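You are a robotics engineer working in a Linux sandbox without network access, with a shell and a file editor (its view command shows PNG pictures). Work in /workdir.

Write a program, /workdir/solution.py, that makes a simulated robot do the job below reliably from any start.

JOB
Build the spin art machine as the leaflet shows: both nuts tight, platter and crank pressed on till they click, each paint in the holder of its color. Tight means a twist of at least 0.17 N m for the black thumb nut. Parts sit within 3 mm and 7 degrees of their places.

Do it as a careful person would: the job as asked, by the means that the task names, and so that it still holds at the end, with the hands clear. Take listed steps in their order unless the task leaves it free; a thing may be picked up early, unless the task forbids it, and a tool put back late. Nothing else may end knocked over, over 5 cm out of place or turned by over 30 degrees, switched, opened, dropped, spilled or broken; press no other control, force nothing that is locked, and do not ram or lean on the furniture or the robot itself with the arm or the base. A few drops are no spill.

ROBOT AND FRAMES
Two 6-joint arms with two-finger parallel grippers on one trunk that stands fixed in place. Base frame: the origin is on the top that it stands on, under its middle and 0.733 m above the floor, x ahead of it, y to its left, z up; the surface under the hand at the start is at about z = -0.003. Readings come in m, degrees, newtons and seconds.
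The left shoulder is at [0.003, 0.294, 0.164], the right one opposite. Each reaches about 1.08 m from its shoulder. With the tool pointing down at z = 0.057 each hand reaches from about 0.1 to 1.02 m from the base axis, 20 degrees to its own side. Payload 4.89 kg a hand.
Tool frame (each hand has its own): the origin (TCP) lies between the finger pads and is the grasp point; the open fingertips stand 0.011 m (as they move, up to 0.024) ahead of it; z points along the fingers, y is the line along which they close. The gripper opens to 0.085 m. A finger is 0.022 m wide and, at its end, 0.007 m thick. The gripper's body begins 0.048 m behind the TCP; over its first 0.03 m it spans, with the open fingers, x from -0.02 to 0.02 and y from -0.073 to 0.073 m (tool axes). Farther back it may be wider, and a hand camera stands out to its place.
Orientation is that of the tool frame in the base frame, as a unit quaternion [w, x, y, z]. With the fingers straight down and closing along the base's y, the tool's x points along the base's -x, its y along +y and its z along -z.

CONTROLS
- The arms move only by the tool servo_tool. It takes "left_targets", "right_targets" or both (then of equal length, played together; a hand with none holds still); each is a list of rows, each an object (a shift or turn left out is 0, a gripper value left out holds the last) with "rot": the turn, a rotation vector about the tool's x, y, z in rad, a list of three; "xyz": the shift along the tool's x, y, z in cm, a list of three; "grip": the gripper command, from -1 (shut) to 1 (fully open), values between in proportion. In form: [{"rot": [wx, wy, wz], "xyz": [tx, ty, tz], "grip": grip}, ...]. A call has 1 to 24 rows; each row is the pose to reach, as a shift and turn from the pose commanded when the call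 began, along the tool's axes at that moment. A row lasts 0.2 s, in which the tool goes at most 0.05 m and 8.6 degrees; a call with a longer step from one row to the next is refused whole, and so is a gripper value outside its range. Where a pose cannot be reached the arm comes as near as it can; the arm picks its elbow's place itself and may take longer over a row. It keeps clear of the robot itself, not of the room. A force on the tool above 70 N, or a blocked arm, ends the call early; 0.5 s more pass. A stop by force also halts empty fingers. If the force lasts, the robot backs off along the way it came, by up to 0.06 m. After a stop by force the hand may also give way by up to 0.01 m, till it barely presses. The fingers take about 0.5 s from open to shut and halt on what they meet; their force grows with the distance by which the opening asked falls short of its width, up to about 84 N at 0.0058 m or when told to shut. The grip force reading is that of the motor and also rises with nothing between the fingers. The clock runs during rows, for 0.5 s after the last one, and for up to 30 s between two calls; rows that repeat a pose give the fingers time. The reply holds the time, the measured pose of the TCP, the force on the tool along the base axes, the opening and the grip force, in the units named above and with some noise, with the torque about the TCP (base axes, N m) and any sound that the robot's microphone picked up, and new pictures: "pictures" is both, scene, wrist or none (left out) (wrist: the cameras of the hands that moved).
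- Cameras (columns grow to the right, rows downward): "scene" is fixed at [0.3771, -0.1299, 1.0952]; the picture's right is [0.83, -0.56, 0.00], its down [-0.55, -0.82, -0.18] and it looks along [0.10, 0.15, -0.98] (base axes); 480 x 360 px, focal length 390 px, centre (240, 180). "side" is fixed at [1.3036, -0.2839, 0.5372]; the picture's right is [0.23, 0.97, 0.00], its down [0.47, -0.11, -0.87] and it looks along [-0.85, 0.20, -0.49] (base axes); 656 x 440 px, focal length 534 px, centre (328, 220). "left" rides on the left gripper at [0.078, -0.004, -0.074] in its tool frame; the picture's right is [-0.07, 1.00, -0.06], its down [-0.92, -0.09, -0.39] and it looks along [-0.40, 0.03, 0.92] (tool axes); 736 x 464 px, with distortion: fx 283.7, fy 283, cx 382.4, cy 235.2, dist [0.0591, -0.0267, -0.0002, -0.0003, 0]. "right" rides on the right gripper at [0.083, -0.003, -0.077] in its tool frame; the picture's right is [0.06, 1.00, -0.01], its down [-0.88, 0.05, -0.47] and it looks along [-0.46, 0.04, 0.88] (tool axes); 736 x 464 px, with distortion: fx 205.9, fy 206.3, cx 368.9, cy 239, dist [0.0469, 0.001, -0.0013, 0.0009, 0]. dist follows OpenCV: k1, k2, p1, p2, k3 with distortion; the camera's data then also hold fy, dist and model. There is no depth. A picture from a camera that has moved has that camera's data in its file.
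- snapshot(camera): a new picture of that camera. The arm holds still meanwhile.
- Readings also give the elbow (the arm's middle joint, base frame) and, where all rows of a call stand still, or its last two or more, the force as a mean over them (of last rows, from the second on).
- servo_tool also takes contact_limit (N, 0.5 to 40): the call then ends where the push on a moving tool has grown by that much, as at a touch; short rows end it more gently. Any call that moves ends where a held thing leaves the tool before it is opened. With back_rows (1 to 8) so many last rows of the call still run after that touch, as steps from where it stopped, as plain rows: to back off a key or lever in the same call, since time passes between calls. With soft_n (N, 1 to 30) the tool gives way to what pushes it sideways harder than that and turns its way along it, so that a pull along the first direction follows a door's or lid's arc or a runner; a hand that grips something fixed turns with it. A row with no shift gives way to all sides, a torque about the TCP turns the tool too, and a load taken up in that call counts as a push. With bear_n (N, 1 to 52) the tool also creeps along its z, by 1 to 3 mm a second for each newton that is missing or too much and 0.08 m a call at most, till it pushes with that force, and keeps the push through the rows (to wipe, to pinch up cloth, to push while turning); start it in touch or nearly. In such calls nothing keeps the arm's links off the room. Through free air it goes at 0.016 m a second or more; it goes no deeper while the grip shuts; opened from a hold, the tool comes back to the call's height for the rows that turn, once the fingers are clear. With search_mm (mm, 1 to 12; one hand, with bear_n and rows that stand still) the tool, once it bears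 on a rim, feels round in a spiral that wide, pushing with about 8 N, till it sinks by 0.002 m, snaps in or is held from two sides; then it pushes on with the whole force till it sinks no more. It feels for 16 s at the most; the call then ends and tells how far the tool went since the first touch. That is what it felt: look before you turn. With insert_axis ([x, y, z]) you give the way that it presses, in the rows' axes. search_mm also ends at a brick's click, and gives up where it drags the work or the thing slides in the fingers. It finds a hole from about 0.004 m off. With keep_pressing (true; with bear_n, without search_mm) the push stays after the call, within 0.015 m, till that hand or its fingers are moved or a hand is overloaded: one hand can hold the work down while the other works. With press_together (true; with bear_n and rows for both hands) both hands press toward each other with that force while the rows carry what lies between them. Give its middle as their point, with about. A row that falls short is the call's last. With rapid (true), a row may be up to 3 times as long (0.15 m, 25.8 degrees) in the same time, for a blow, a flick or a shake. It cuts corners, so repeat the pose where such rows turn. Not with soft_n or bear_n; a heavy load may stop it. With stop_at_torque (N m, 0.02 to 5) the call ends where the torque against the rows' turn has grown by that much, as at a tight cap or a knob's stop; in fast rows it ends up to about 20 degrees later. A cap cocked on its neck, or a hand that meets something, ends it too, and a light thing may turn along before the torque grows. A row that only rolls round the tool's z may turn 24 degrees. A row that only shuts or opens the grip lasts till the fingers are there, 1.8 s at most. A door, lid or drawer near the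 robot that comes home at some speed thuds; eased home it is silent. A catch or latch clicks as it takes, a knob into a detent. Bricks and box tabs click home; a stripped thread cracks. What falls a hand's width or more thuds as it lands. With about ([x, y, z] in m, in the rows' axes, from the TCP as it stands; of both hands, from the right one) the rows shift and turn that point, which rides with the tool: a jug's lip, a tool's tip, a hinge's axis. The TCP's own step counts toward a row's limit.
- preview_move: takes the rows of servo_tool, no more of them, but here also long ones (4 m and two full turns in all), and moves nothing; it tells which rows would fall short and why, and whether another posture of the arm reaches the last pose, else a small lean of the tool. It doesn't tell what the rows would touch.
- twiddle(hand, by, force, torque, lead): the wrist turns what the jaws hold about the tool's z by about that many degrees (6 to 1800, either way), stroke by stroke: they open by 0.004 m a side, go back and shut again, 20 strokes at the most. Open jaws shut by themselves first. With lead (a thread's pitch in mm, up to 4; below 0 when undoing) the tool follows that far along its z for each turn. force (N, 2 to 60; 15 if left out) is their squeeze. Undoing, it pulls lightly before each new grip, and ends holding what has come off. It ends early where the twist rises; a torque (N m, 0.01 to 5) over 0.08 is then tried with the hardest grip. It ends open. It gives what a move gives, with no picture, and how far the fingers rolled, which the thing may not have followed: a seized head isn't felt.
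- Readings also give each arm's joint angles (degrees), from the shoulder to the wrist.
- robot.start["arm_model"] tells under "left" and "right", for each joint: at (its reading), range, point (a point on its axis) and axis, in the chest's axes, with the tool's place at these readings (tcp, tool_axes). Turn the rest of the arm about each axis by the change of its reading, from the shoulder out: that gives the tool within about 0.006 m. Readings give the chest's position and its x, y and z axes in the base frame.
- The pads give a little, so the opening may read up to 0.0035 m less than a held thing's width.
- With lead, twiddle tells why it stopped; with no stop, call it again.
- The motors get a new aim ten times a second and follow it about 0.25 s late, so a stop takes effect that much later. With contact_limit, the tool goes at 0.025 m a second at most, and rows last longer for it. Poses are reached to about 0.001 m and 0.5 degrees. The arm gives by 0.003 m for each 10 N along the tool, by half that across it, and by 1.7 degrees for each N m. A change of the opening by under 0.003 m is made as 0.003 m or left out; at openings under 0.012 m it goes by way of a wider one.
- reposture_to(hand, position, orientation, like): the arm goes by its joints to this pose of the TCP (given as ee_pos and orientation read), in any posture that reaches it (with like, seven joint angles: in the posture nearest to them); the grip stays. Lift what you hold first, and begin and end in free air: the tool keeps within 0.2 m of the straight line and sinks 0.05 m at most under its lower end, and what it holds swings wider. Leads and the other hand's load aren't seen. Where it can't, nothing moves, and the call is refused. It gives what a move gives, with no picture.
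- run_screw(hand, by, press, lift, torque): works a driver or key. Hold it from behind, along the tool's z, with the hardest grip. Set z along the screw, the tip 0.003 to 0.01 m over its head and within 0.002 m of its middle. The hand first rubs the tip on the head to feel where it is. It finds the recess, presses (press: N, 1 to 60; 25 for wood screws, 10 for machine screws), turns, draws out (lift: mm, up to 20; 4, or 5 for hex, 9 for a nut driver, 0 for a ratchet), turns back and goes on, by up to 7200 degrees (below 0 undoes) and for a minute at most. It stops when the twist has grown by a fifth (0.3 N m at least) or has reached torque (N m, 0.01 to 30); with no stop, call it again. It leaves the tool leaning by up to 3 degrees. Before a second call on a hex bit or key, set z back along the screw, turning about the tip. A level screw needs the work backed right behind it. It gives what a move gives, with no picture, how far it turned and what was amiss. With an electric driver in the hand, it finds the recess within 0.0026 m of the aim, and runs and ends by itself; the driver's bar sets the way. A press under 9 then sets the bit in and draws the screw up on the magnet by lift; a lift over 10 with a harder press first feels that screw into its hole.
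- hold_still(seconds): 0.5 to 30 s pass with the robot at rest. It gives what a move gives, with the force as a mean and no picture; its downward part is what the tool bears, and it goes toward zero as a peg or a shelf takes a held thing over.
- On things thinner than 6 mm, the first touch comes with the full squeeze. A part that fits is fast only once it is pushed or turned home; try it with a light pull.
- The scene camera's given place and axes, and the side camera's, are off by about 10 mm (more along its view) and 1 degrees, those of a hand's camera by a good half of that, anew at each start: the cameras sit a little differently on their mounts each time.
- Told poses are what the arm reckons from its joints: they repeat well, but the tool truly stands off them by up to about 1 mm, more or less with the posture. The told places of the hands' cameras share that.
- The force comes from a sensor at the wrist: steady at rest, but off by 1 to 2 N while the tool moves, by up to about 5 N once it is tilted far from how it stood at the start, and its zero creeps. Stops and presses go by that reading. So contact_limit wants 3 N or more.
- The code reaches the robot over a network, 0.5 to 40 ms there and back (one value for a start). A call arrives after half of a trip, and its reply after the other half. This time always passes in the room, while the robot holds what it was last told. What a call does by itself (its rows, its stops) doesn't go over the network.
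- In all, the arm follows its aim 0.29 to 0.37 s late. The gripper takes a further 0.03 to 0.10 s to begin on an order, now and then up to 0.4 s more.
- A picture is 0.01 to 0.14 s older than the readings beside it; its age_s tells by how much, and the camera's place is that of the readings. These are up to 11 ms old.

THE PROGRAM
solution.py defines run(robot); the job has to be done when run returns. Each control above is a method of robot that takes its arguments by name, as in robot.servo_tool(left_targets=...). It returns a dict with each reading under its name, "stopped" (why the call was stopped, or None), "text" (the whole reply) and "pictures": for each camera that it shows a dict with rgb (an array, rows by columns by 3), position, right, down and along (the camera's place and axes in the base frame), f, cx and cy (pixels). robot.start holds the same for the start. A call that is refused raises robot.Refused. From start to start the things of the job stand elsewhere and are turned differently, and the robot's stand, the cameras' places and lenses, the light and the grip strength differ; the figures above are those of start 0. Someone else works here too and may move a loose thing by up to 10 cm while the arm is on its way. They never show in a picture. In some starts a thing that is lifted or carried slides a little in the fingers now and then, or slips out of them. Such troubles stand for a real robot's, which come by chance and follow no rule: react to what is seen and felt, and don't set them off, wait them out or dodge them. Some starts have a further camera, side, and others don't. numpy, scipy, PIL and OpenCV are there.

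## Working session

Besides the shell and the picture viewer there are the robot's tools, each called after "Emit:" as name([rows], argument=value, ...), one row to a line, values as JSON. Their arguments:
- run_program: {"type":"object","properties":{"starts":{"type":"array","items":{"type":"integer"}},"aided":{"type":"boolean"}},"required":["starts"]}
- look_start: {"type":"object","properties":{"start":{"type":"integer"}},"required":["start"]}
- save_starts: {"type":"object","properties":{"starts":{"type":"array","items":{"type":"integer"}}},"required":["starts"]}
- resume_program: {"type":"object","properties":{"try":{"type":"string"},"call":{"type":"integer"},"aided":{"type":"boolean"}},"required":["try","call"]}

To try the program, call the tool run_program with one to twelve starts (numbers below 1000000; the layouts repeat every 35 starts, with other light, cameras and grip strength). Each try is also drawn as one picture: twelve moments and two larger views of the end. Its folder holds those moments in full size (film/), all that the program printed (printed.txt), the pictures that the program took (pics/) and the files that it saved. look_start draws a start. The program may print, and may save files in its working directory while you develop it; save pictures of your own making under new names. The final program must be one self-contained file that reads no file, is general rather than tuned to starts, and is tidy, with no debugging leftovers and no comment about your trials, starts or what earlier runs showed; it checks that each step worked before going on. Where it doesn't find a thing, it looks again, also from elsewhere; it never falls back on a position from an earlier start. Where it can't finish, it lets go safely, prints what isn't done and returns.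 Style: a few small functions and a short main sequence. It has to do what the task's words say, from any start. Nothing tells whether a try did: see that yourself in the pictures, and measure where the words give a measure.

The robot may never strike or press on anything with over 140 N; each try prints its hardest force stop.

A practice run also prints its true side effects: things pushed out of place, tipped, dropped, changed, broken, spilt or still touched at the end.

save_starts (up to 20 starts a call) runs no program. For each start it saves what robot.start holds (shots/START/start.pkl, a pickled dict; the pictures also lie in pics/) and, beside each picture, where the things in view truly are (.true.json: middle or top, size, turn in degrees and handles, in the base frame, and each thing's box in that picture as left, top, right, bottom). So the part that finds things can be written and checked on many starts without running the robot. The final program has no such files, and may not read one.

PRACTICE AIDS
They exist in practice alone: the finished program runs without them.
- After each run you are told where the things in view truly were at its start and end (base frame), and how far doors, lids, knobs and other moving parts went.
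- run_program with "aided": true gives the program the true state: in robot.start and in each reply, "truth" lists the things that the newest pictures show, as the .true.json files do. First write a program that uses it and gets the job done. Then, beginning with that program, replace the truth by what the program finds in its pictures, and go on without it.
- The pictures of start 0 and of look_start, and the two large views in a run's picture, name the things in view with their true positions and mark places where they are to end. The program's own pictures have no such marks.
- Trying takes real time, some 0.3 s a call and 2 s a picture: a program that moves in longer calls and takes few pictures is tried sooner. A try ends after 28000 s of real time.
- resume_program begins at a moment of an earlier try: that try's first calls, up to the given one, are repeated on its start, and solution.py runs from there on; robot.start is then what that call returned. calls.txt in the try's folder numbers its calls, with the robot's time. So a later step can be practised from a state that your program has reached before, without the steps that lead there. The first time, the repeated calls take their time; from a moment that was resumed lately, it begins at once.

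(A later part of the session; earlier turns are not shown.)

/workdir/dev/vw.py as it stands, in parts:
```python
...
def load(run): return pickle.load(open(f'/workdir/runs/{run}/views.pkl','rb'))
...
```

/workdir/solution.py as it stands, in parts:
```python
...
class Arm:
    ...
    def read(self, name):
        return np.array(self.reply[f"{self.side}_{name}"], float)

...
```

View /workdir/dev/v.png

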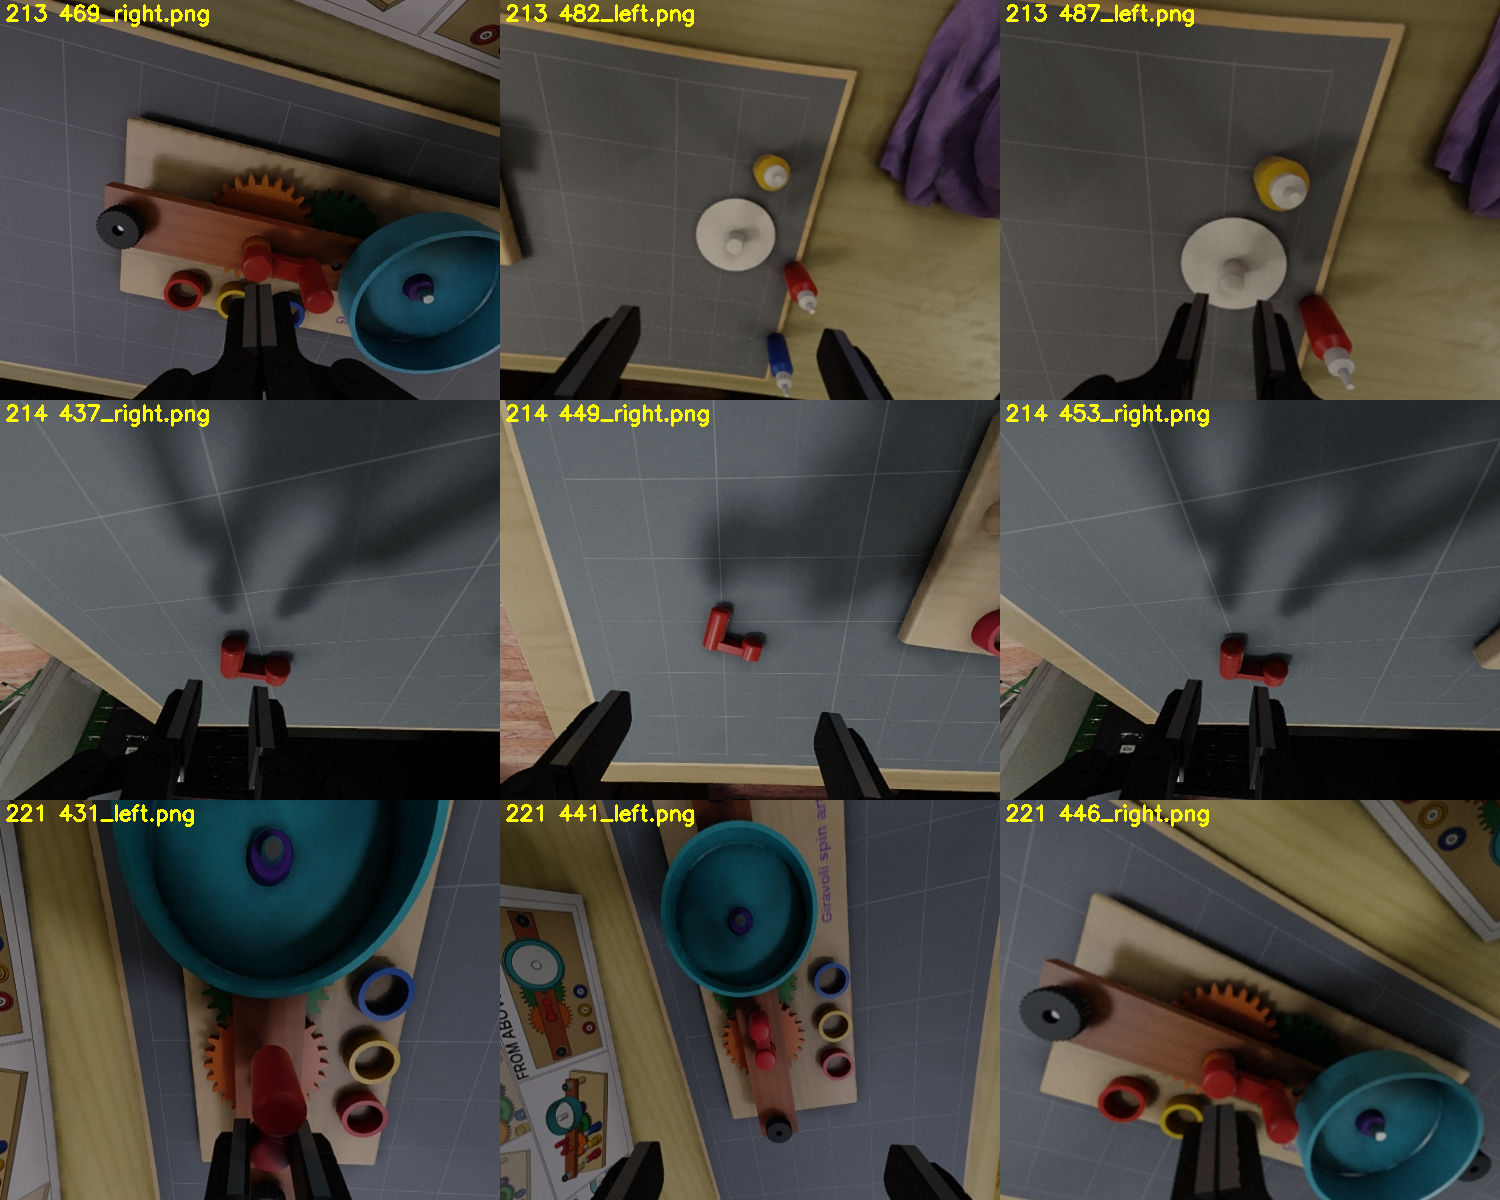

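```bash
cd /workdir; python - <<'E'
import ast,collections,re
src=open('solution.py').read();t=ast.parse(src)
cnt=collections.Counter(re.findall(r'[A-Za-z_]\w*',src))
for n in ast.walk(t):
    if isinstance(n,(ast.FunctionDef,ast.ClassDef)) and cnt[n.name]<2: print('unused def',n.name)
    if isinstance(n,ast.Name) and isinstance(n.ctx,ast.Store) and cnt[n.id]<2: print('unused name',n.id)
    if isinstance(n,ast.Attribute) and isinstance(n.ctx,ast.Store) and cnt[n.attr]<2: print('unused attr',n.attr)
    if isinstance(n,ast.FunctionDef):
        loads={m.id for m in ast.walk(n) if isinstance(m,ast.Name) and isinstance(m.ctx,ast.Load)}
        st={m.id for m in ast.walk(n) if isinstance(m,ast.Name) and isinstance(m.ctx,ast.Store)}|{a.arg for a in n.args.args}
        u=st-loads-{'_','self'}
        if u: print(n.name,u)
        if n.end_lineno-n.lineno>30: print('long',n.name,n.end_lineno-n.lineno)
E
grep -n "\.spin(" solution.py; sed -n 28,250p solution.py
```

```text
long plan_grasp 32
long insert 32
unused def run
unused def __call__
1001:            arm.spin(roll)
1012:            arm.spin(roll + self.random.uniform(-15, 15))


# ---------------------------------------------------------------- poses

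def pose(position=(0, 0, 0), rotation=np.eye(3)):
    result = np.eye(4)
    result[:3, :3], result[:3, 3] = rotation, position
    return result


def shift(x=0.0, y=0.0, z=0.0):
    return pose((x, y, z))


def nudge(six):
    """The pose for a shift and a rotation vector."""
    return pose(six[:3], cv2.Rodrigues(np.array(six[3:6], float))[0])


def turn(axis, degrees):
    return nudge(np.r_[0, 0, 0, np.radians(degrees) * np.asarray(axis)])


def apply(frame, points):
    return np.asarray(points) @ frame[:3, :3].T + frame[:3, 3]


def rotvec(frame):
    return Rotation.from_matrix(frame[:3, :3]).as_rotvec()


def unit(vectors):
    return vectors / np.maximum(norm(vectors, axis=-1, keepdims=True), 1e-12)


def heading(vector):
    return np.degrees(np.arctan2(vector[1], vector[0]))


def wrap(angle, period=360.0):
    return (angle + period / 2) % period - period / 2


def tilt(frame):
    return np.degrees(np.arccos(np.clip(frame[2, 2], -1, 1)))


def angle_between(one, other):
    return np.degrees(norm(rotvec(inverse(one) @ other)))


def turned_about(frame, rotation, point):
    return pose(point) @ rotation @ pose(-np.asarray(point)) @ frame


def circle(angles):
    return np.stack([np.cos(angles), np.sin(angles)], -1)


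def at_height(points, z):
    return np.concatenate([points, np.broadcast_to(z, points.shape[:-1])[..., None]], -1)


def top(rated, count=1):
    return sorted(rated, key=lambda pair: -pair[0])[:count]


def cheapest(priced, surcharge):
    """The lowest total and its choice among (price, choice) pairs; the surcharge is reckoned only while it matters."""
    best = np.inf, None
    for price, choice in sorted(priced, key=lambda pair: pair[0]):
        if price >= best[0]:
            break
        best = min(best, (price + surcharge(choice), choice), key=lambda pair: pair[0])
    return best


# ---------------------------------------------------------------- solid models

TOOTH_DEPTH, TOOTH_FOOT, TOOTH_TIP = 6.3, 2.7, 1.4


@dataclass(frozen=True)
class Prism:
    """An upright piece of a model, in mm: a rounded box, cylinder, tube or toothed wheel, or a flat ring mark."""
    r: float
    z0: float
    z1: float
    x: float = 0.0
    y: float = 0.0
    hx: float = 0.0
    hy: float = 0.0
    bore: float = 0.0
    teeth: int = 0
    coloured: bool = True

    @lru_cache(None)
    def outline(self):
        """Points round the cross-section, and the outline's direction at each."""
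        if self.teeth:
            points, along = self.tooth_outline()
        elif self.hx:
            sides = circle(np.arange(4) * np.pi / 2)
            along = np.repeat(sides[:, ::-1], 16, 0)
            points = np.repeat(sides, 16, 0) * (self.hx + self.r, self.hy + self.r)
            points += along * np.tile(np.linspace(-0.95, 0.95, 16), 4)[:, None] * (self.hx, self.hy)
        else:
            out = circle(np.linspace(0, 2 * np.pi, 12 if self.r < 5 else 32 if self.r < 25 else 72, endpoint=False))
            points, along = out * self.r, out[:, ::-1] * (-1, 1)
        if self.bore:
            out = circle(np.linspace(0, 2 * np.pi, 16 if self.bore < 5 else 32, endpoint=False))
            points, along = np.r_[points, out * self.bore], np.r_[along, out[:, ::-1] * (-1, 1)]
        return points + (self.x, self.y), along

    def tooth_outline(self):
        foot, tip = complex(self.r - TOOTH_DEPTH, TOOTH_FOOT), complex(self.r, TOOTH_TIP)
        flank = foot + (tip - foot) * np.array([0.4, 0.7])
        spin = np.exp(2j * np.pi * np.arange(self.teeth) / self.teeth)[:, None]
        points = (spin * np.r_[flank, flank.conj(), self.r]).ravel()
        along = (spin * np.r_[[tip - foot] * 2, [(tip - foot).conjugate()] * 2, 1j]).ravel()
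        return np.c_[points.real, points.imag], unit(np.c_[along.real, along.imag])

    def edges(self, eye):
        """Points on the rims and on the contour seen from the eye, with their directions."""
        flat, along = self.outline()
        levels = [self.z1] if self.z0 == self.z1 else [self.z0, self.z1]
        if self.teeth:
            levels = [self.z1 if eye[2] > self.z0 else self.z0]
        points, directions = [at_height(flat, z) for z in levels], [at_height(along, 0)] * len(levels)
        offset = eye[:2] - (self.x, self.y)
        if not (self.hx or self.teeth) and self.z1 - self.z0 > 5.5 and norm(offset) > self.r:
            spread = np.arccos(self.r / norm(offset))
            sides = circle(np.arctan2(offset[1], offset[0]) + np.array([-spread, spread])) * self.r + (self.x, self.y)
            for share in np.linspace(0.15, 0.85, 8 if self.z1 - self.z0 > 12.5 else 3):
                points.append(at_height(sides, self.z0 + share * (self.z1 - self.z0)))
                directions.append([Z, Z])
        return np.concatenate(points), np.concatenate(directions)

    def distance(self, points):
        """Signed distance of points from the surface."""
        dx, dy = abs(points[..., 0] - self.x) - self.hx, abs(points[..., 1] - self.y) - self.hy
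        radial = np.hypot(np.maximum(dx, 0), np.maximum(dy, 0)) + np.minimum(np.maximum(dx, dy), 0)
        across = np.maximum(radial - self.r, self.bore - radial) if self.bore else radial - self.r
        along = np.maximum(self.z0 - points[..., 2], points[..., 2] - self.z1)
        return np.hypot(np.maximum(across, 0), np.maximum(along, 0)) + np.minimum(np.maximum(across, along), 0)

    def hides(self, points, eye):
        """Which of the points this piece covers, seen from the eye."""
        half = np.array([self.hx + self.r, self.hy + self.r, (self.z1 - self.z0) / 2])
        middle = np.array([self.x, self.y, (self.z0 + self.z1) / 2])
        rays = eye - points + 1e-9
        a, b = (middle - half - points) / rays, (middle + half - points) / rays
        enter, leave = np.minimum(a, b).max(1).clip(0, 1), np.maximum(a, b).min(1).clip(0, 1)
        hit = leave > enter
        if hit.any():
            steps = np.linspace(enter[hit], leave[hit], 30 if self.bore else 12)[..., None]
            hit[hit] = self.distance(points[hit] + steps * rays[hit]).min(0) < -0.15
        return hit


@lru_cache(None)
def surface(shape, spacing):
    """Points on a model's sides, in rings at most so many mm apart."""
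    return np.concatenate([at_height(p.outline()[0][::2], z) for p in shape
                           for z in np.linspace(p.z0, p.z1, 2 + int((p.z1 - p.z0) / spacing))])


@dataclass(eq=False)
class Body:
    """A model at a pose. Its scale takes the model's mm to m; the arms keep its margin away from it."""
    name: str
    shape: tuple
    frame: np.ndarray = field(default_factory=pose)
    scale: float = MM
    margin: float = 0.004

    @property
    def position(self):
        return self.frame[:3, 3]

    @cached_property
    def bounds(self):
        points = self.points()
        return np.array([points.min(0), points.max(0)])

    @property
    def middle(self):
        return self.bounds.mean(0)

    def point(self, x=0.0, y=0.0, z=0.0):
        return self.to_world(np.array([x, y, z]))

    def to_world(self, points):
        return apply(self.frame, points * self.scale)

    def to_model(self, points):
        return apply(inverse(self.frame), points) / self.scale

    def at(self, frame):
        return replace(self, frame=frame)

    def points(self, spacing=np.inf):
        return self.to_world(surface(self.shape, spacing))

    def distance(self, points):
        local = self.to_model(points)
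        return np.min([p.distance(local) for p in self.shape], 0) * self.scale

    def intrusion(self, points, radii):
        """How far balls at these points come within the margin."""
        near = (abs(points - self.middle) - 0.55 * np.ptp(self.bounds, axis=0)).max(1) < radii + self.margin
        return max(0.0, (self.margin + radii[near] - self.distance(points[near])).max()) if near.any() else 0.0

    def hides(self, points, eye):
        local, eye = self.to_model(points), self.to_model(eye)
        return np.any([p.hides(local, eye) for p in self.shape if p.z1 > p.z0], 0)

    def edges(self, eye):
        """Edge points and directions in the model's own frame."""
        points, directions = zip(*[p.edges(self.to_model(eye)) for p in self.shape])
        return np.concatenate(points), np.concatenate(directions)
```

```bash
cd /workdir; cat dev/src/c_vision.py
```

```text
# ---------------------------------------------------------------- seeing

CELL = 0.004
GROUND = np.stack(np.meshgrid(np.arange(-0.1, 1.1, CELL), np.arange(-0.75, 0.75, CELL), indexing="ij"), -1)
FREE = (0.01, 0.01, 0.01, 0.3, 0.3, 0.3)
UPRIGHT = (0.01, 0.01, 0.01, 0.0, 0.0, 0.2)
LEVEL = (0.02, 0.02, 0.0005, 0.0, 0.0, 0.2)


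def sample(image, pixels):
    pixels = np.asarray(pixels, np.float32)
    values = cv2.remap(image, pixels.reshape(len(pixels), -1, 2), None, cv2.INTER_LINEAR)
    return values.reshape(pixels.shape[:-1] + image.shape[2:])


def grown(mask, pixels):
    return cv2.dilate(mask.astype(np.uint8), cv2.getStructuringElement(cv2.MORPH_ELLIPSE, (2 * pixels + 1,) * 2)) > 0


class View:
    """A picture of a hand camera. The arm's mount corrects the camera's told place."""

    def __init__(self, picture, arm, tool, gap):
        axes = np.c_[picture["right"], picture["down"], picture["along"]]
        self.arm, self.told = arm, pose(picture["position"], Rotation.from_matrix(axes).as_matrix())
        self.focal = np.array([picture["f"], picture.get("fy", picture["f"])])
        self.centre, self.lens = np.array([picture["cx"], picture["cy"]]), picture.get("dist", np.zeros(5))
        self.rgb, self.hand = picture["rgb"], hand_model(tool, gap)
        self.clear = np.zeros(self.rgb.shape[:2], np.uint8)
        self.mask_hand()

    @property
    @lru_cache(4)
    def image(self):
        return cv2.GaussianBlur(self.rgb.astype(np.float32), (0, 0), 0.7)

    def mask_hand(self):
        fingers = self.silhouette(replace(self.hand, shape=self.hand.shape[:-3]))
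        self.clear[3:-3, 3:-3] = ~grown(fingers, 7)[3:-3, 3:-3]

    @property
    def eye(self):
        return apply(self.told, self.arm.mount[:3])

    def project(self, points):
        local = apply(inverse(self.told @ nudge(self.arm.mount)), points)
        depth = np.maximum(local[..., 2], 0.005)
        x, y = local[..., 0] / depth, local[..., 1] / depth
        k1, k2, p1, p2, k3 = self.lens
        square = np.minimum(x * x + y * y, 1.2 * norm(self.centre / self.focal) ** 2)
        gain = 1 + square * (k1 + square * (k2 + square * k3)) + 2 * (p1 * y + p2 * x)
        return np.stack([x * gain + p2 * square, y * gain + p1 * square], -1) * self.focal + self.centre

    def silhouette(self, body):
        mask = 0 * self.clear
        for piece in body.shape:
            points = body.to_world(surface((piece,), np.inf))
            points = points[apply(inverse(self.told), points)[:, 2] > 0.005]
            if len(points):
                cv2.fillConvexPoly(mask, cv2.convexHull((16 * self.project(points)).astype(np.int32)), 1, shift=4)
        return mask > 0

    def without(self, bodies):
        """The same picture with these bodies masked out."""
        view = copy(self)
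        view.clear = self.clear * ~grown(sum(map(self.silhouette, bodies), 0 * self.clear), 3)
        return view

    def shows(self, points):
        return sample(self.clear, self.project(points)) > 0


def ground_map(views, images, z):
    """The images seen from above at the heights z, as a mean over the views; NaN where none shows."""
    points = at_height(GROUND, z)
    total = sum(sample(np.dstack([image * view.clear, view.clear]), view.project(points))
                for view, image in zip(views, images))
    return total[..., 0] / np.where(total[..., 1] > 0.5, total[..., 1], np.nan)


def scan(views, feature, body, near, yaws, least=0.2):
    """Slides and turns a flat body from the origin to where the feature steps up most across its outline."""
    plate, images = body.shape[0], [feature(view) for view in views]
    rings = [body.to_world(at_height(replace(plate, r=by).outline()[0][::2], plate.z1)) for by in (-22, -9, 7, 18)]
    levels, level = np.unique(np.round(np.array(rings)[..., 2], 2), return_inverse=True)
    maps = np.array([ground_map(views, images, z) for z in levels])
    places = GROUND[norm(GROUND - near[:2], axis=-1) < 0.22][::2]
    scores = []
    for yaw in yaws:
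        cells = np.rint((places[:, None, None] + apply(turn(Z, yaw), rings)[..., :2] - GROUND[0, 0]) / CELL)
        i, j = np.moveaxis(cells.astype(int).clip(0, np.array(GROUND.shape[:2]) - 1), -1, 0)
        values = maps[level.reshape(4, -1), i, j]
        scores.append(np.nan_to_num(np.tanh(4 * (values[:, :2] - values[:, 2:]))).mean((1, 2)))
    yaw, place = np.unravel_index(np.argmax(scores), np.shape(scores))
    if np.max(scores) < least:
        raise Trouble(f"the {body.name} is not in sight")
    return body.at(shift(*places[place]) @ turn(Z, yaws[yaw]) @ body.frame)


def visible_edges(view, body, most=2000):
    """The body's edge points that are in sight, with their pixels and the edges' normals there."""
    points, along = (values[::1 + len(values) // most] for values in body.edges(view.eye))
    world = body.to_world(points)
    pixels = view.project(world)
    normals = unit(view.project(body.to_world(points + 0.3 * along)) - pixels)[:, ::-1] * (1, -1)
    seen = view.shows(world) & ~body.hides(world, view.eye)
    return points[seen], pixels[seen], normals[seen]


def find_edges(view, body, reach):
    """For each edge point in sight: the point, the nearest clear edge in the picture, its normal and its strength."""
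    points, pixels, normals = visible_edges(view, body)
    if not len(points):
        return points, pixels, normals, np.zeros(0)
    steps = np.arange(-reach - 1, reach + 1.1, 0.5)
    colours = np.sqrt(sample(view.image, pixels[:, None] + normals[:, None] * steps[:, None]) + 10)
    slope, steps = norm(colours[:, 2:] - colours[:, :-2], axis=-1), steps[2:-2]
    before, at, after = slope[:, :-2], slope[:, 1:-1], slope[:, 2:]
    peaks = at * (at > before) * (at >= after)
    best = np.arange(len(points)), (peaks * np.exp(-1.4 * (steps / reach) ** 2)).argmax(1)
    offsets = steps[best[1]] + (0.25 * (before - after) / np.minimum(before - 2 * at + after, -1e-6))[best].clip(-1, 1)
    strength = ramp(peaks[best] - 1.5 * slope.min(1), 0.1, 0.55)
    return points, pixels + normals * offsets[:, None], normals, strength


def misses(body, views, edges):
    return np.concatenate([((view.project(body.to_world(points)) - pixels) * normals).sum(1)
                           for view, (points, pixels, normals, _) in zip(views, edges)])


def improve(errors, guess, weights, tolerance):
    """One robust Gauss-Newton step, with a unit pull of each unknown toward zero."""
    now = errors(guess)
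    slopes = np.array([(errors(guess + 1e-3 * e) - now) / 1e-3 for e in np.eye(len(guess))]).T
    step = 0 * guess
    for _ in range(6):
        trusted = slopes.T * weights / (1 + ((now + slopes @ step) / tolerance) ** 2)
        step = -np.linalg.solve(trusted @ slopes + np.eye(len(guess)), trusted @ now + guess)
    return guess + step


def fit(body, views, reaches=(5, 4, 3, 2, 2), slack=FREE, about=None):
    """Moves the body onto its edges. The slack says how far its pose may go, then its scale and the camera's mount."""
    arm, slack = views[0].arm, np.r_[slack, np.zeros(13 - len(slack))]
    mount, spread, about = arm.mount, np.diag(slack)[:, slack > 0], body.frame if about is None else about

    def varied(unknowns):
        change = spread @ unknowns
        arm.mount = mount + change[7:]
        frame = about @ nudge(change[:6]) @ inverse(about) @ body.frame
        return replace(body, frame=frame, scale=body.scale * (1 + change[6]))

    guess = np.zeros(spread.shape[1])
    for reach in reaches:
        edges = [find_edges(view, varied(guess), reach) for view in views]
        weights = np.concatenate([edge[3] for edge in edges])
        guess = improve(lambda unknowns: misses(varied(unknowns), views, edges), guess, weights, reach / 4)
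    return varied(guess)


def support(body, views):
    """The share of the body's edges that the pictures show."""
    shares = []
    for view in views:
        edges = find_edges(view, body, 2)
        shares.append(edges[3] @ np.exp(-misses(body, [view], [edges]) ** 2) / (len(edges[3]) + 3))
    return np.mean(shares)


def ramp(values, low, high):
    return ((values - low) / (high - low)).clip(0, 1)


@dataclass(frozen=True)
class Colour:
    """A hue with its tolerance, and ramps of saturation and of brightness against the grey board."""
    hue: float
    tolerance: float
    saturation: tuple
    brightness: tuple = (0.1, 0.3)

    def __call__(self, view):
        balanced = (view.image / view.arm.grey * (0.94, 0.97, 1.04)).astype(np.float32)
        hue, saturation, brightness = cv2.split(cv2.cvtColor(balanced, cv2.COLOR_RGB2HSV))
        likeness = ramp(abs(wrap(hue - self.hue)), self.tolerance, self.tolerance / 2)
        return likeness * ramp(saturation, *self.saturation) * ramp(brightness, *self.brightness)


def edge_maps(view, blur):
    """How clear an edge runs across each of eight directions, at each pixel."""
    dy, dx = np.gradient(np.sqrt(view.image + 10), axis=(0, 1))
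    xx, xy, yy = (dx * dx).sum(2), (dx * dy).sum(2), (dy * dy).sum(2)
    maps = np.array([c * c * xx + 2 * c * s * xy + s * s * yy for c, s in circle(np.arange(8) * np.pi / 8).tolist()])
    maps = (maps / (maps.max(0) + 1e-6)) ** 3 * ramp(np.sqrt(maps.max(0)), 0.12, 0.7) * view.clear
    return np.array([cv2.GaussianBlur(m - 0.5 * maps.mean(0), (0, 0), blur) for m in maps])


def colouring(body, views, tints):
    """The mean tint within the body's outline and round it, and the share of the body that is in sight."""
    plain = replace(body, shape=tuple(p for p in body.shape if not p.coloured))
    inside, outside, in_sight = [[0]], [[0]], [[0]]
    for view, tint in zip(views, tints):
        shown = view.silhouette(body)
        inside.append(tint[shown & ~view.silhouette(plain) & (view.clear > 0)])
        outside.append(tint[grown(shown, 7) & ~grown(shown, 1) & (view.clear > 0)])
        in_sight.append(view.clear[shown])
    return [np.concatenate(values).mean() for values in (inside, outside, in_sight)]


def presence(body, views, colour):
    """Near 1 where the body has its edges and its colour."""
    return support(body, views) * ramp(colouring(body, views, map(colour, views))[0], 0, 0.4)


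def rating(body, views, tints):
    """Near 1 where the body is in full sight with its edges and its colour, and that colour ends with it."""
    inside, outside, in_sight = colouring(body, views, tints)
    stands_out = ramp(inside, 0, 0.62) * ramp(inside - outside, 0, 0.25) * (1 - 0.3 * outside)
    return support(body, views) * stands_out * ramp(in_sight, 0.1, 0.6)


def patches(views, tints, z, size, allowed):
    """Where the colour stands out from its surroundings, the clearest place first."""
    seen = np.nan_to_num(ground_map(views, tints, z))
    contrast = cv2.GaussianBlur(seen, (0, 0), 0.25 * size / CELL) - cv2.GaussianBlur(seen, (0, 0), 0.6 * size / CELL)
    peaks = (contrast >= cv2.dilate(contrast, np.ones((9, 9)))) & (contrast > 0.03) & allowed
    return at_height(GROUND, z)[peaks][np.argsort(-contrast[peaks])]


class Finder:
    """Finds how a part lies at a spot: level first, then turned any way, each tried at all places near the spot."""

    def __init__(self, body, colour, spot, levels, views, ground):
        self.body, self.spot, self.views, self.ground = body, spot, views, ground
        offsets = np.arange(-20, 21, 2) * MM
        places = np.array(list(itertools.product(offsets, offsets, levels - spot[2])))
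        self.places = places[norm(places[:, :2], axis=1) <= offsets[-1]]
        self.afloat = abs(self.clearance(spot + self.places)) > 0.003
        self.tints = [colour(view) * view.clear for view in views]
        self.cues = [np.r_[edge_maps(view, view.focal[0] * MM / norm(view.eye - spot)), [tint]]
                     for view, tint in zip(views, self.tints)]

    def probe(self, view, cues, points, layers):
        """The mean of the cues at these points, for each of the places."""
        pixels = view.project(points[:, None] + MM * np.eye(4, 3)).transpose(2, 0, 1)
        pixels[..., :3] = (pixels[..., :3] - pixels[..., 3:]) / MM
        columns, rows = (np.float32(pixels) @ np.float32(at_height(self.places, 1).T) + 0.5).astype(np.int32)
        rows += np.int32(np.reshape(layers, (-1, 1)) * cues.shape[1])
        return cues.take(rows * cues.shape[2] + columns, mode="clip").sum(0) / (len(points) + 3)

    def clearance(self, points):
        return np.min([solid.distance(points) for solid in self.ground], 0)

    def place(self, rotation, score=0.0):
        """The best match of the part turned this way."""
        body = self.body.at(rotation)
        body = body.at(pose(self.spot - np.r_[body.middle[:2], body.points()[:, 2].min()]) @ rotation)
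        core = replace(body, shape=tuple(replace(p, r=p.r - 2, teeth=0, bore=0) for p in body.shape if p.coloured))
        core = core.points(12)
        for view, cues in zip(self.views, self.cues):
            points, _, normals = visible_edges(view, body, most=120)
            layers = np.rint(np.arctan2(normals[:, 1], normals[:, 0]) * 8 / np.pi).astype(int) % 8
            score = score + self.probe(view, cues, body.to_world(points), layers)
            score = score + 0.2 * self.probe(view, cues, core[::1 + len(core) // 25], 8)
        return score.max(), body.at(pose(self.places[score.argmax()]) @ body.frame)

    def rate(self, body):
        """The rating, less for a part that floats or sinks in, and for a disc that hides its hub under itself."""
        resting = np.interp(self.clearance(body.points()).min() / MM, (-12, -3, 5, 15), (0.3, 1, 1, 0.7))
        face_down = body.shape[0].r > 30 and tilt(body.frame) > 120
        return rating(body, self.views, self.tints) * resting * (0.7 if face_down else 1)

    def polish(self, body, slack):
        body = fit(body, self.views, (4, 3, 3, 2, 2), slack)
        if self.body.shape[0].teeth:
            spun = [body.at(body.frame @ turn(Z, yaw)) for yaw in range(0, 180, 2)]
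            body = fit(max(spun, key=lambda b: support(b, self.views[:2])), self.views, (3, 2, 2), slack)
        return self.rate(body), body

    def level(self, flip):
        matches = [self.place(turn(Z, yaw) @ turn(X, flip), -1.0 * self.afloat) for yaw in range(0, 360, 15)]
        return self.polish(top(matches)[0][1], LEVEL)

    def any_way(self, level, effort):
        random = np.random.default_rng(effort)
        families = [[turn(apply(turn(Z, yaw), X), 5) @ level.frame for yaw in range(0, 360, 30)]]
        families += [[turn(Z, yaw) @ turn(X, tip) for yaw in range(0, 360, 15)]
                     for tip in (15, 90, -90, 115, -115, 135, 152)[:7 if effort else 3]]
        families += [[pose(rotation=r) for r in Rotation.random(60, random).as_matrix()] for _ in range(3 * effort)]
        leaders = []
        for turns in families:
            matches = top([self.place(rotation) for rotation in turns], 3)
            for spread in (0.25, 0.18, 0.1) if effort else ():
                turns = [body.frame @ nudge(np.r_[0, 0, 0, random.normal(0, spread, 3)]) for _, body in matches * 4]
                matches = top(matches + [self.place(rotation) for rotation in turns], 3)
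            leaders.append(matches[0])
        best = top([self.polish(body, FREE) for _, body in top(leaders, 5 if effort else 2)])[0]
        for yaw in (180, 90, 180) if effort else ():
            swung = self.place(turn(Z, yaw) @ pose(rotation=best[1].frame[:3, :3]))[1]
            best = top([best, self.polish(swung, FREE)])[0]
        for jolt in random.normal(0, [0.001] * 3 + [0.12] * 3, (5 * effort, 6)):
            jolted = best[1].at(turned_about(best[1].frame, nudge(jolt), best[1].middle))
            best = top([best, self.polish(jolted, FREE)])[0]
        main = self.body.shape[0]
        end_for_end = best[1].at(best[1].frame @ shift(z=(main.z0 + main.z1) * self.body.scale) @ turn(X, 180))
        return top([best, self.polish(end_for_end, FREE)])[0]

    def settled(self, body):
        """A cylinder that is found about on its side, and about on the ground, lies quite so."""
        flat = body.at(pose(body.position) @ turn(Z, heading(body.frame[:3, 2])) @ turn(Y, 90))
        gap = self.clearance(flat.points()).min()
        if abs(tilt(body.frame) - 90) > 5 or abs(gap) > 0.005:
            return body
        flat = flat.at(shift(z=-gap) @ flat.frame)
        return fit(flat, self.views, (3, 3, 3), (0.001, 0.001, 0, 0, 0, 0.02), pose(flat.middle))

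    def best(self, effort):
        level = top([self.level(flip) for flip in (0, 180)[:1 + effort]])[0]
        if level[0] > 0.55:
            return level
        other = self.any_way(level[1], effort)
        log('   up %.2f any %.2f t%.0f' % (level[0], other[0], tilt(other[1].frame)))  #D
        return level if level[0] + 0.4 * max(0, level[0] - 0.2) > other[0] else other
```

```bash
cd /workdir; python - <<'E'
import glob,cv2,numpy as np,json
fs=[f for f in sorted(glob.glob('/workdir/runs/022_start231/pics/*.png')) if 350<int(f.split('/')[-1][:3])<445]
print([f.split('/')[-1][:-4] for f in fs])
ims=[]
for f in fs[:24]:
    im=cv2.resize(cv2.imread(f)[60:420,160:580],(280,240));cv2.putText(im,f.split('/')[-1],(5,20),0,.6,(0,255,255),2);ims.append(im)
ims+=[0*ims[0]]*(24-len(ims))
cv2.imwrite('/workdir/dev/v.png',np.vstack([np.hstack(ims[i:i+6]) for i in range(0,24,6)]))
E
```

```text
['351_left', '353_left', '355_left', '362_left', '364_left', '372_left', '374_left', '378_right', '380_right', '382_right', '384_right', '396_right', '398_right', '400_right', '402_right', '409_right', '411_right', '418_right', '420_right', '422_right', '433_left', '435_left', '437_left', '440_left']
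```

View /workdir/dev/v.png

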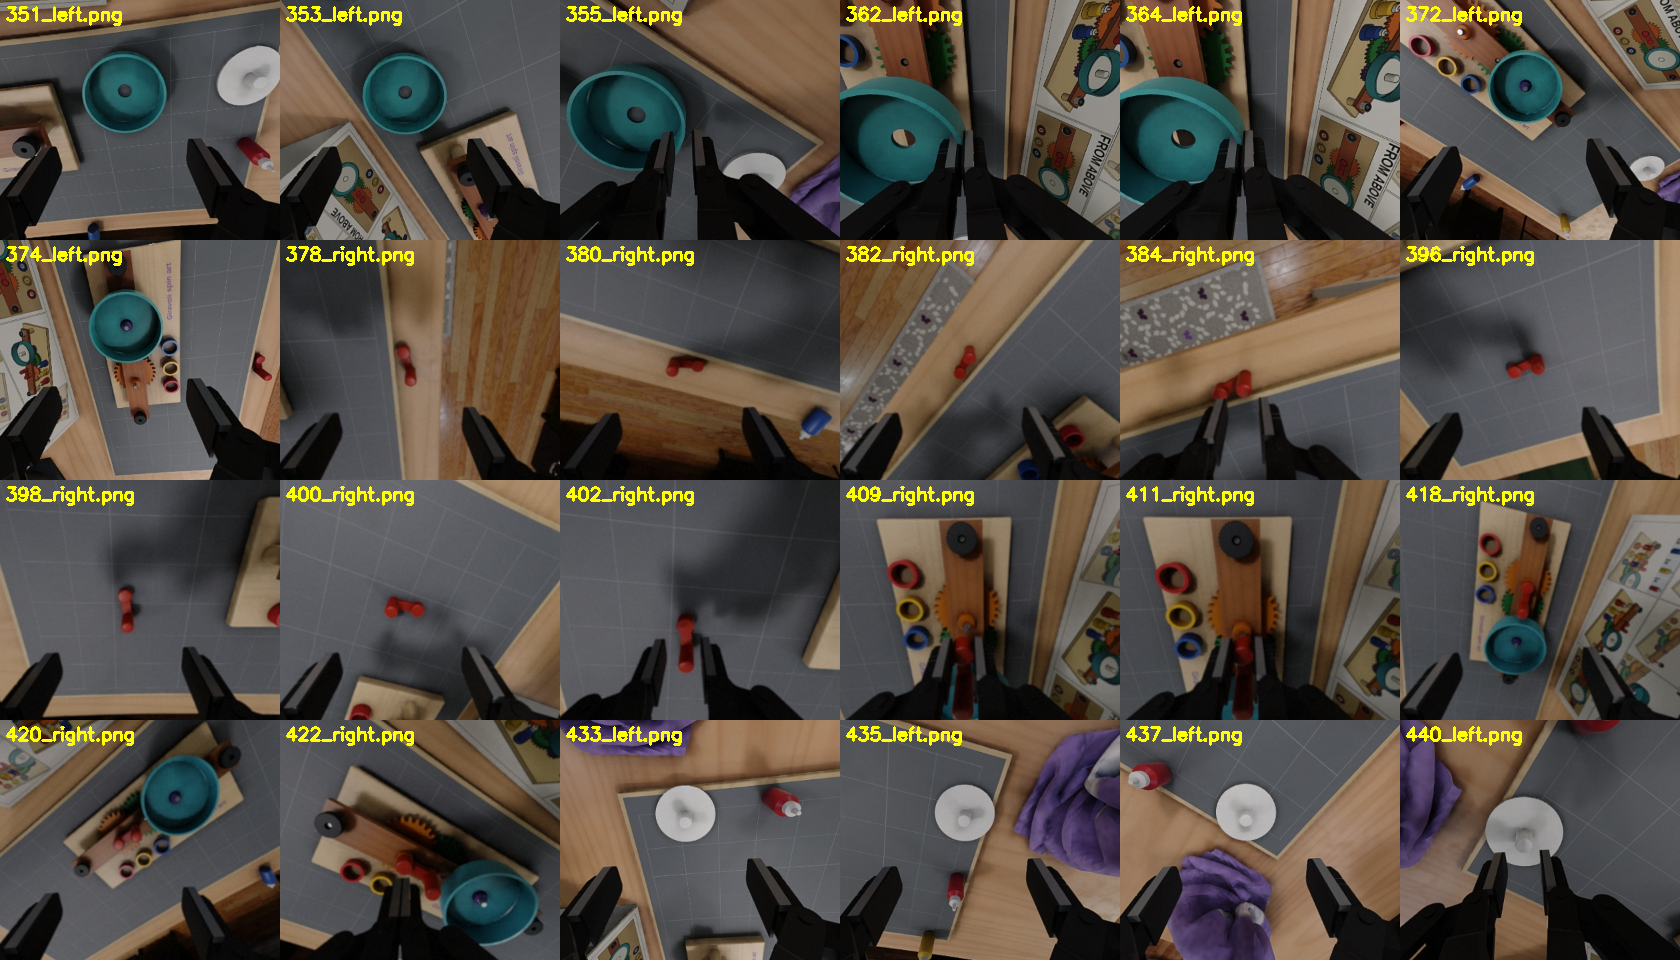

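```bash
cd /workdir; python - <<'E'
import glob,cv2,numpy as np,json
fs=[f for f in sorted(glob.glob('/workdir/runs/022_start214/pics/*.png')) if 370<int(f.split('/')[-1][:3])]
print([f.split('/')[-1][:-4] for f in fs])
ims=[]
for f in fs[-20:]:
    im=cv2.resize(cv2.imread(f)[120:360,230:510],(350,300));cv2.putText(im,f.split('/')[-1],(5,20),0,.6,(0,255,255),2);ims.append(im)
    j=json.load(open(f[:-3]+'json'));print(f[-13:],j['position'],j['along'])
ims+=[0*ims[0]]*(20-len(ims))
cv2.imwrite('/workdir/dev/v.png',np.vstack([np.hstack(ims[i:i+4]) for i in range(0,20,4)]))
E
```

```text
['371_left', '374_left', '381_left', '384_left', '391_left', '393_left', '397_right', '399_right', '401_right', '403_right', '414_right', '416_right', '418_right', '420_right', '430_right', '432_right', '434_right', '437_right', '447_right', '449_right', '451_right', '453_right']
/381_left.png [0.4456, -0.0235, 0.2176] [-0.0121, 0.4664, -0.8845]
/384_left.png [0.4453, -0.0216, 0.203] [-0.0117, 0.466, -0.8847]
/391_left.png [0.4392, 0.0044, 0.3067] [0.326, 0.3428, -0.8811]
/393_left.png [0.5137, 0.1345, 0.307] [-0.0236, -0.4702, -0.8822]
397_right.png [0.7109, -0.1942, 0.1984] [-0.1284, -0.3871, -0.9131]
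399_right.png [0.6078, -0.2736, 0.1982] [0.4068, 0.0061, -0.9135]
401_right.png [0.718, -0.3434, 0.198] [-0.1476, 0.3772, -0.9143]
403_right.png [0.7067, -0.2995, 0.1684] [-0.0952, 0.2, -0.9751]
414_right.png [0.6147, -0.3519, 0.1952] [-0.1437, 0.3762, -0.9153]
416_right.png [0.5045, -0.2813, 0.1944] [0.4098, 0.0012, -0.9122]
418_right.png [0.6093, -0.203, 0.1943] [-0.1355, -0.3887, -0.9113]
420_right.png [0.4449, -0.2663, 0.1006] [0.7897, -0.1554, -0.5934]
430_right.png [0.6218, -0.2179, 0.1938] [-0.1454, -0.3843, -0.9117]
432_right.png [0.516, -0.2936, 0.1941] [0.4028, -0.0095, -0.9153]
434_right.png [0.6234, -0.3675, 0.1947] [-0.1343, 0.3794, -0.9154]
437_right.png [0.4549, -0.2869, 0.1032] [0.7802, -0.137, -0.6103]
447_right.png [0.6204, -0.2045, 0.1943] [-0.1346, -0.3834, -0.9137]
449_right.png [0.5164, -0.2825, 0.1944] [0.4037, 0.0047, -0.9149]
451_right.png [0.6257, -0.3547, 0.1934] [-0.1455, 0.3852, -0.9113]
453_right.png [0.4517, -0.2725, 0.1032] [0.7848, -0.1287, -0.6063]
```

View /workdir/dev/v.png

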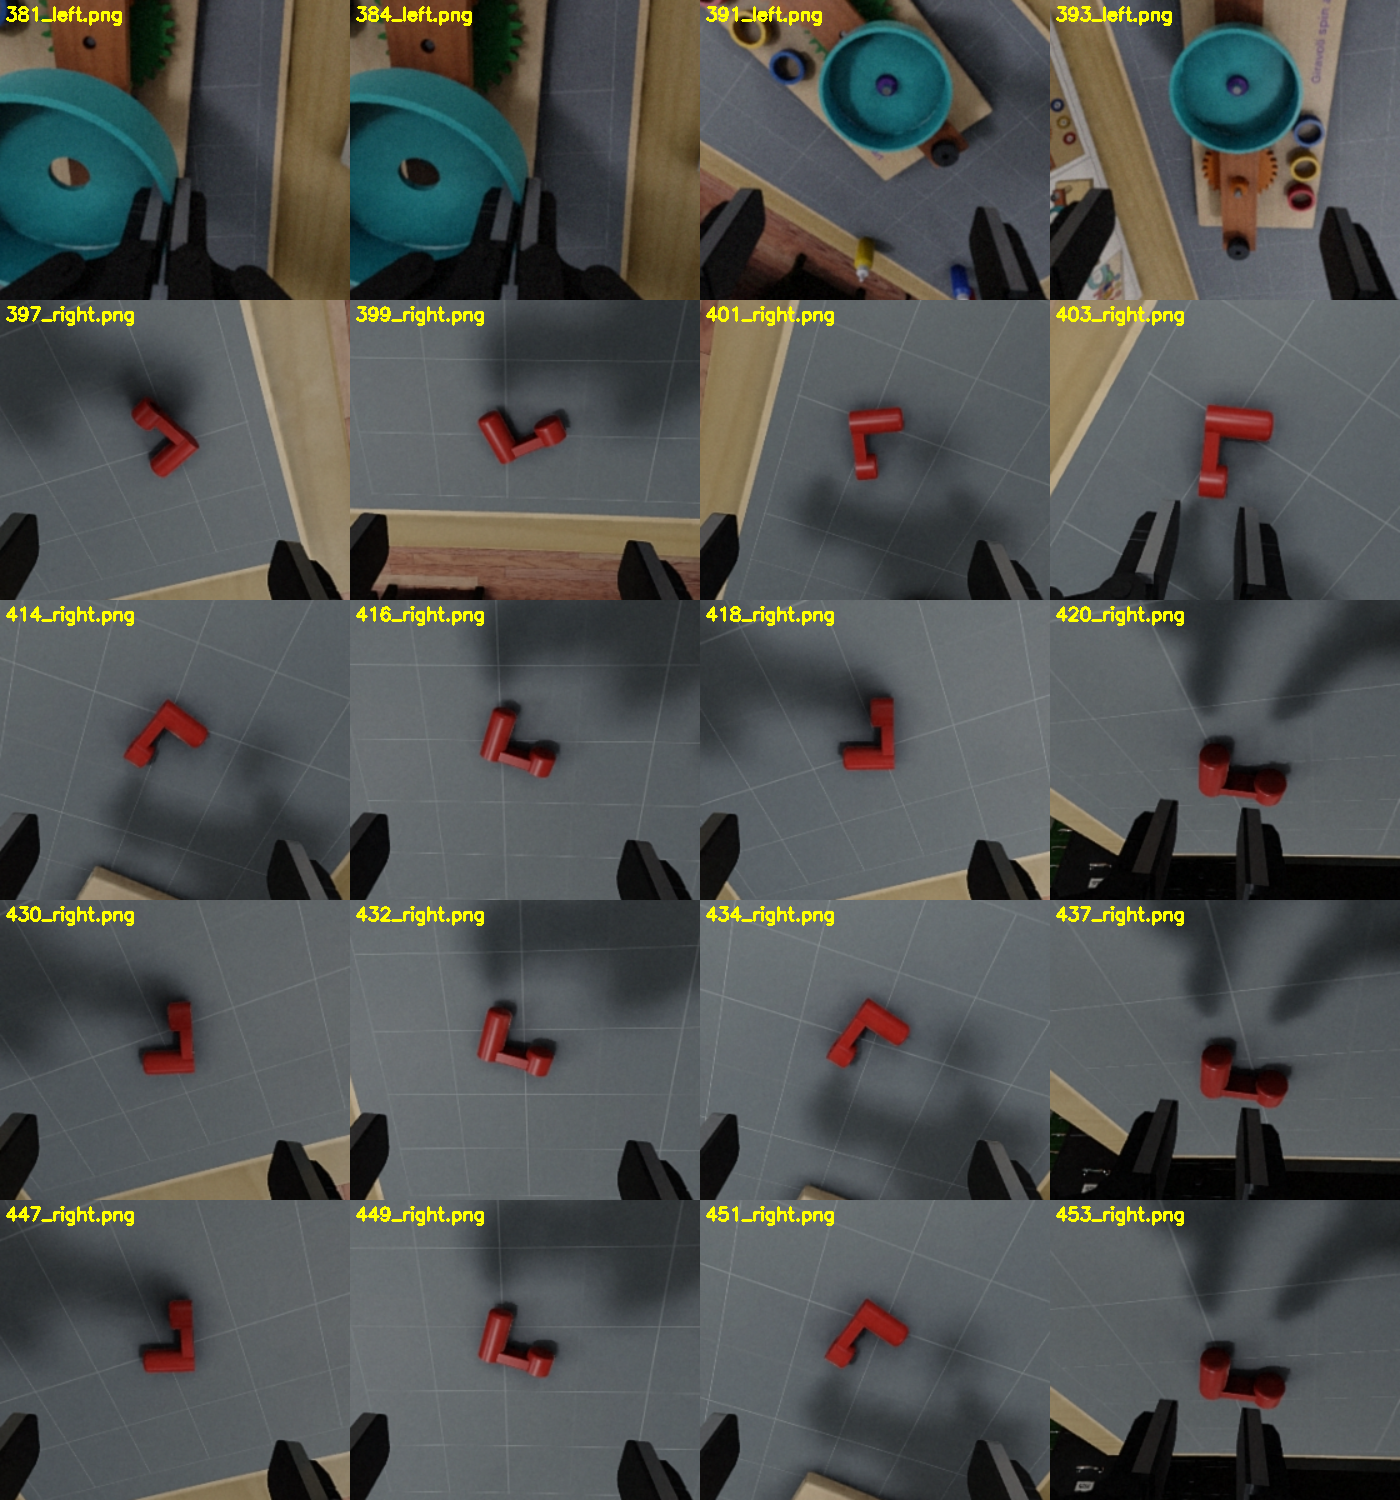

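```bash
cd /workdir/dev; python build.py out=/workdir/dev/dbg.py; cat rv.py t39.py; cat off.py | head -20; cat build.py
```

```text
1796 lines
from off import *
import json,os
def rdir(run,n): return '/workdir/runs/%03d_start%d/'%(run,n)
def cam(j): return pose(j['position'],Rotation.from_matrix(np.c_[j['right'],j['down'],j['along']]).as_matrix())
def rbench(run,n,call):
    d=rdir(run,n);k=max(c for c in [int(f[5:-4]) for f in os.listdir(d) if f.startswith('state')] if c<=call)
    class R: start=tr.start(n%35)
    b=Bench(R);st=eval(open(d+'state%d.txt'%k).read())
    b.seats=st['seats']
    for k in 'base','board','leaflet','leaflet_home': setattr(b,k,replace(getattr(b,k),frame=np.array(st[k][0]),scale=st[k][1]))
    for k in 'loose','fitted': setattr(b,k,{m:Body(m,PARTS[m].shape,np.array(v[0]),v[1]) for m,v in st[k].items()})
    for a,v in zip(b.arms,st['arms']):
        a.cam=inverse(a.tool)@cam(json.load(open(d+'pics/000_%s.json'%a.side)))
        a.mount,a.grey,a.rest=map(np.array,v)
    b.dir=d
    b.shots={}
    b.pic=dict(zip([int(l.split()[0]) for l in open(d+'calls.txt') if 'snapshot' in l],sorted([f[:-4] for f in os.listdir(d+'pics') if f.endswith('png') and f[:4]!='000_'],key=lambda f:int(f.split('_')[0]))))
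    if os.path.exists(d+'shots.txt'): b.shots={q[0]:q[1:] for q in map(eval,open(d+'shots.txt'))}
    return b
def rview(b,call,gap=WIDE):
    f=b.pic[call];a=[a for a in b.arms if a.side in f][0]
    j=json.load(open(b.dir+'pics/'+f+'.json'));j['rgb']=cv2.imread(b.dir+'pics/'+f+'.png')[...,::-1].copy()
    tool=cam(j)@inverse(a.cam)
    if call in b.shots: tool,gap=np.array(b.shots[call][0]),b.shots[call][1]
    v=View(j,a,tool,gap);v.rgb=j['rgb'];v.tool=tool;v.gap=gap;return v
from rv import *
for run,n,name,c,at in eval(sys.argv[1]):
    b=rbench(run,n,c);b.base=b.base.at(np.array(b.shots[c][3]));b.loose.pop(name,None)
    V=[rview(b,k) for k in sorted(b.pic) if k<=c][-3:];at=np.array(at);DBG.clear();t=time.time()
    b.seek(name,V,at,0.15,1);print(n,c,'%.0fs'%(time.time()-t),[l[7+len(name):] for l in DBG if 'seek' in l])
    if name in b.loose: DBG.clear();plan_grasp(b,b.loose[name]);print('  ',DBG,flush=True)
import glob,time,pickle,sys
from vw import load,grid
import tr
DBG=[];log=lambda *a,**k:DBG.append(" ".join(map(str,a)))
for f in sorted(glob.glob('/workdir/dev/src/*.py')): exec(compile(open(f).read(),f,'exec'))
RUNS={int(r.split('start')[1]):r.split('/')[-1] for r in glob.glob('/workdir/runs/009_*')+glob.glob('/workdir/runs/010_*')}
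def data(n):
    class R: start=tr.start(n)
    D,T=load(RUNS[n]);arms={s:Arm(R,s) for s in('left','right')};V=[]
    try:
        for s,m in pickle.load(open('/workdir/dev/cal/%d.pkl'%n,'rb'))['mount'].items(): arms[s].mount=m*USECAL
    except FileNotFoundError: pass
    for d in D:
        if d['side']!='scene':
            v=View(d,arms[d['side']],d['tool'],d['gap']);v.tag=d['tag'];v.rgb=d['rgb'];v.tool=d['tool'];V.append(v)
    return V,T,arms
USECAL=1
def draw(v,bodies,at=None,r=None,size=300,gain=1.4):
    if at is None: k=1;o=np.zeros(2);sz=(736,464)
    else:
import glob,sys,re
o=dict(a.split('=',1) for a in sys.argv[1:] if '=' in a)
s='\n\n\n'.join(open(f).read().strip('\n') for f in sorted(glob.glob('/workdir/dev/src/*.py')))+'\n'
if 'final' in sys.argv:
    L=[]
    for l in s.split('\n'):
        if l.endswith('#D'): continue
        if l.endswith('  #U'): l=l[4:-4]
        L.append(re.sub(r'^(\s+)c, ',r'\1_, ',l))
    s='\n'.join(L)
else:
    s+='\n\n'+open('/workdir/dev/prelude.py').read()+'STOP = %r\nSTATE = %s\n'%(o.get('stop'),open(o['state']).read() if 'state' in o else None)
    s+='DROPS = %s\n'%o.get('drops',0)
    import tr
    s+='ONLY = %r\n'%{tuple(tr.start(n)['left_ee_pos'][:2]):v for n,v in eval(o.get('only','{}')).items()}
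compile(s,'s','exec');open(o.get('out','/workdir/solution.py'),'w').write(s);print(s.count('\n'),'lines')
```

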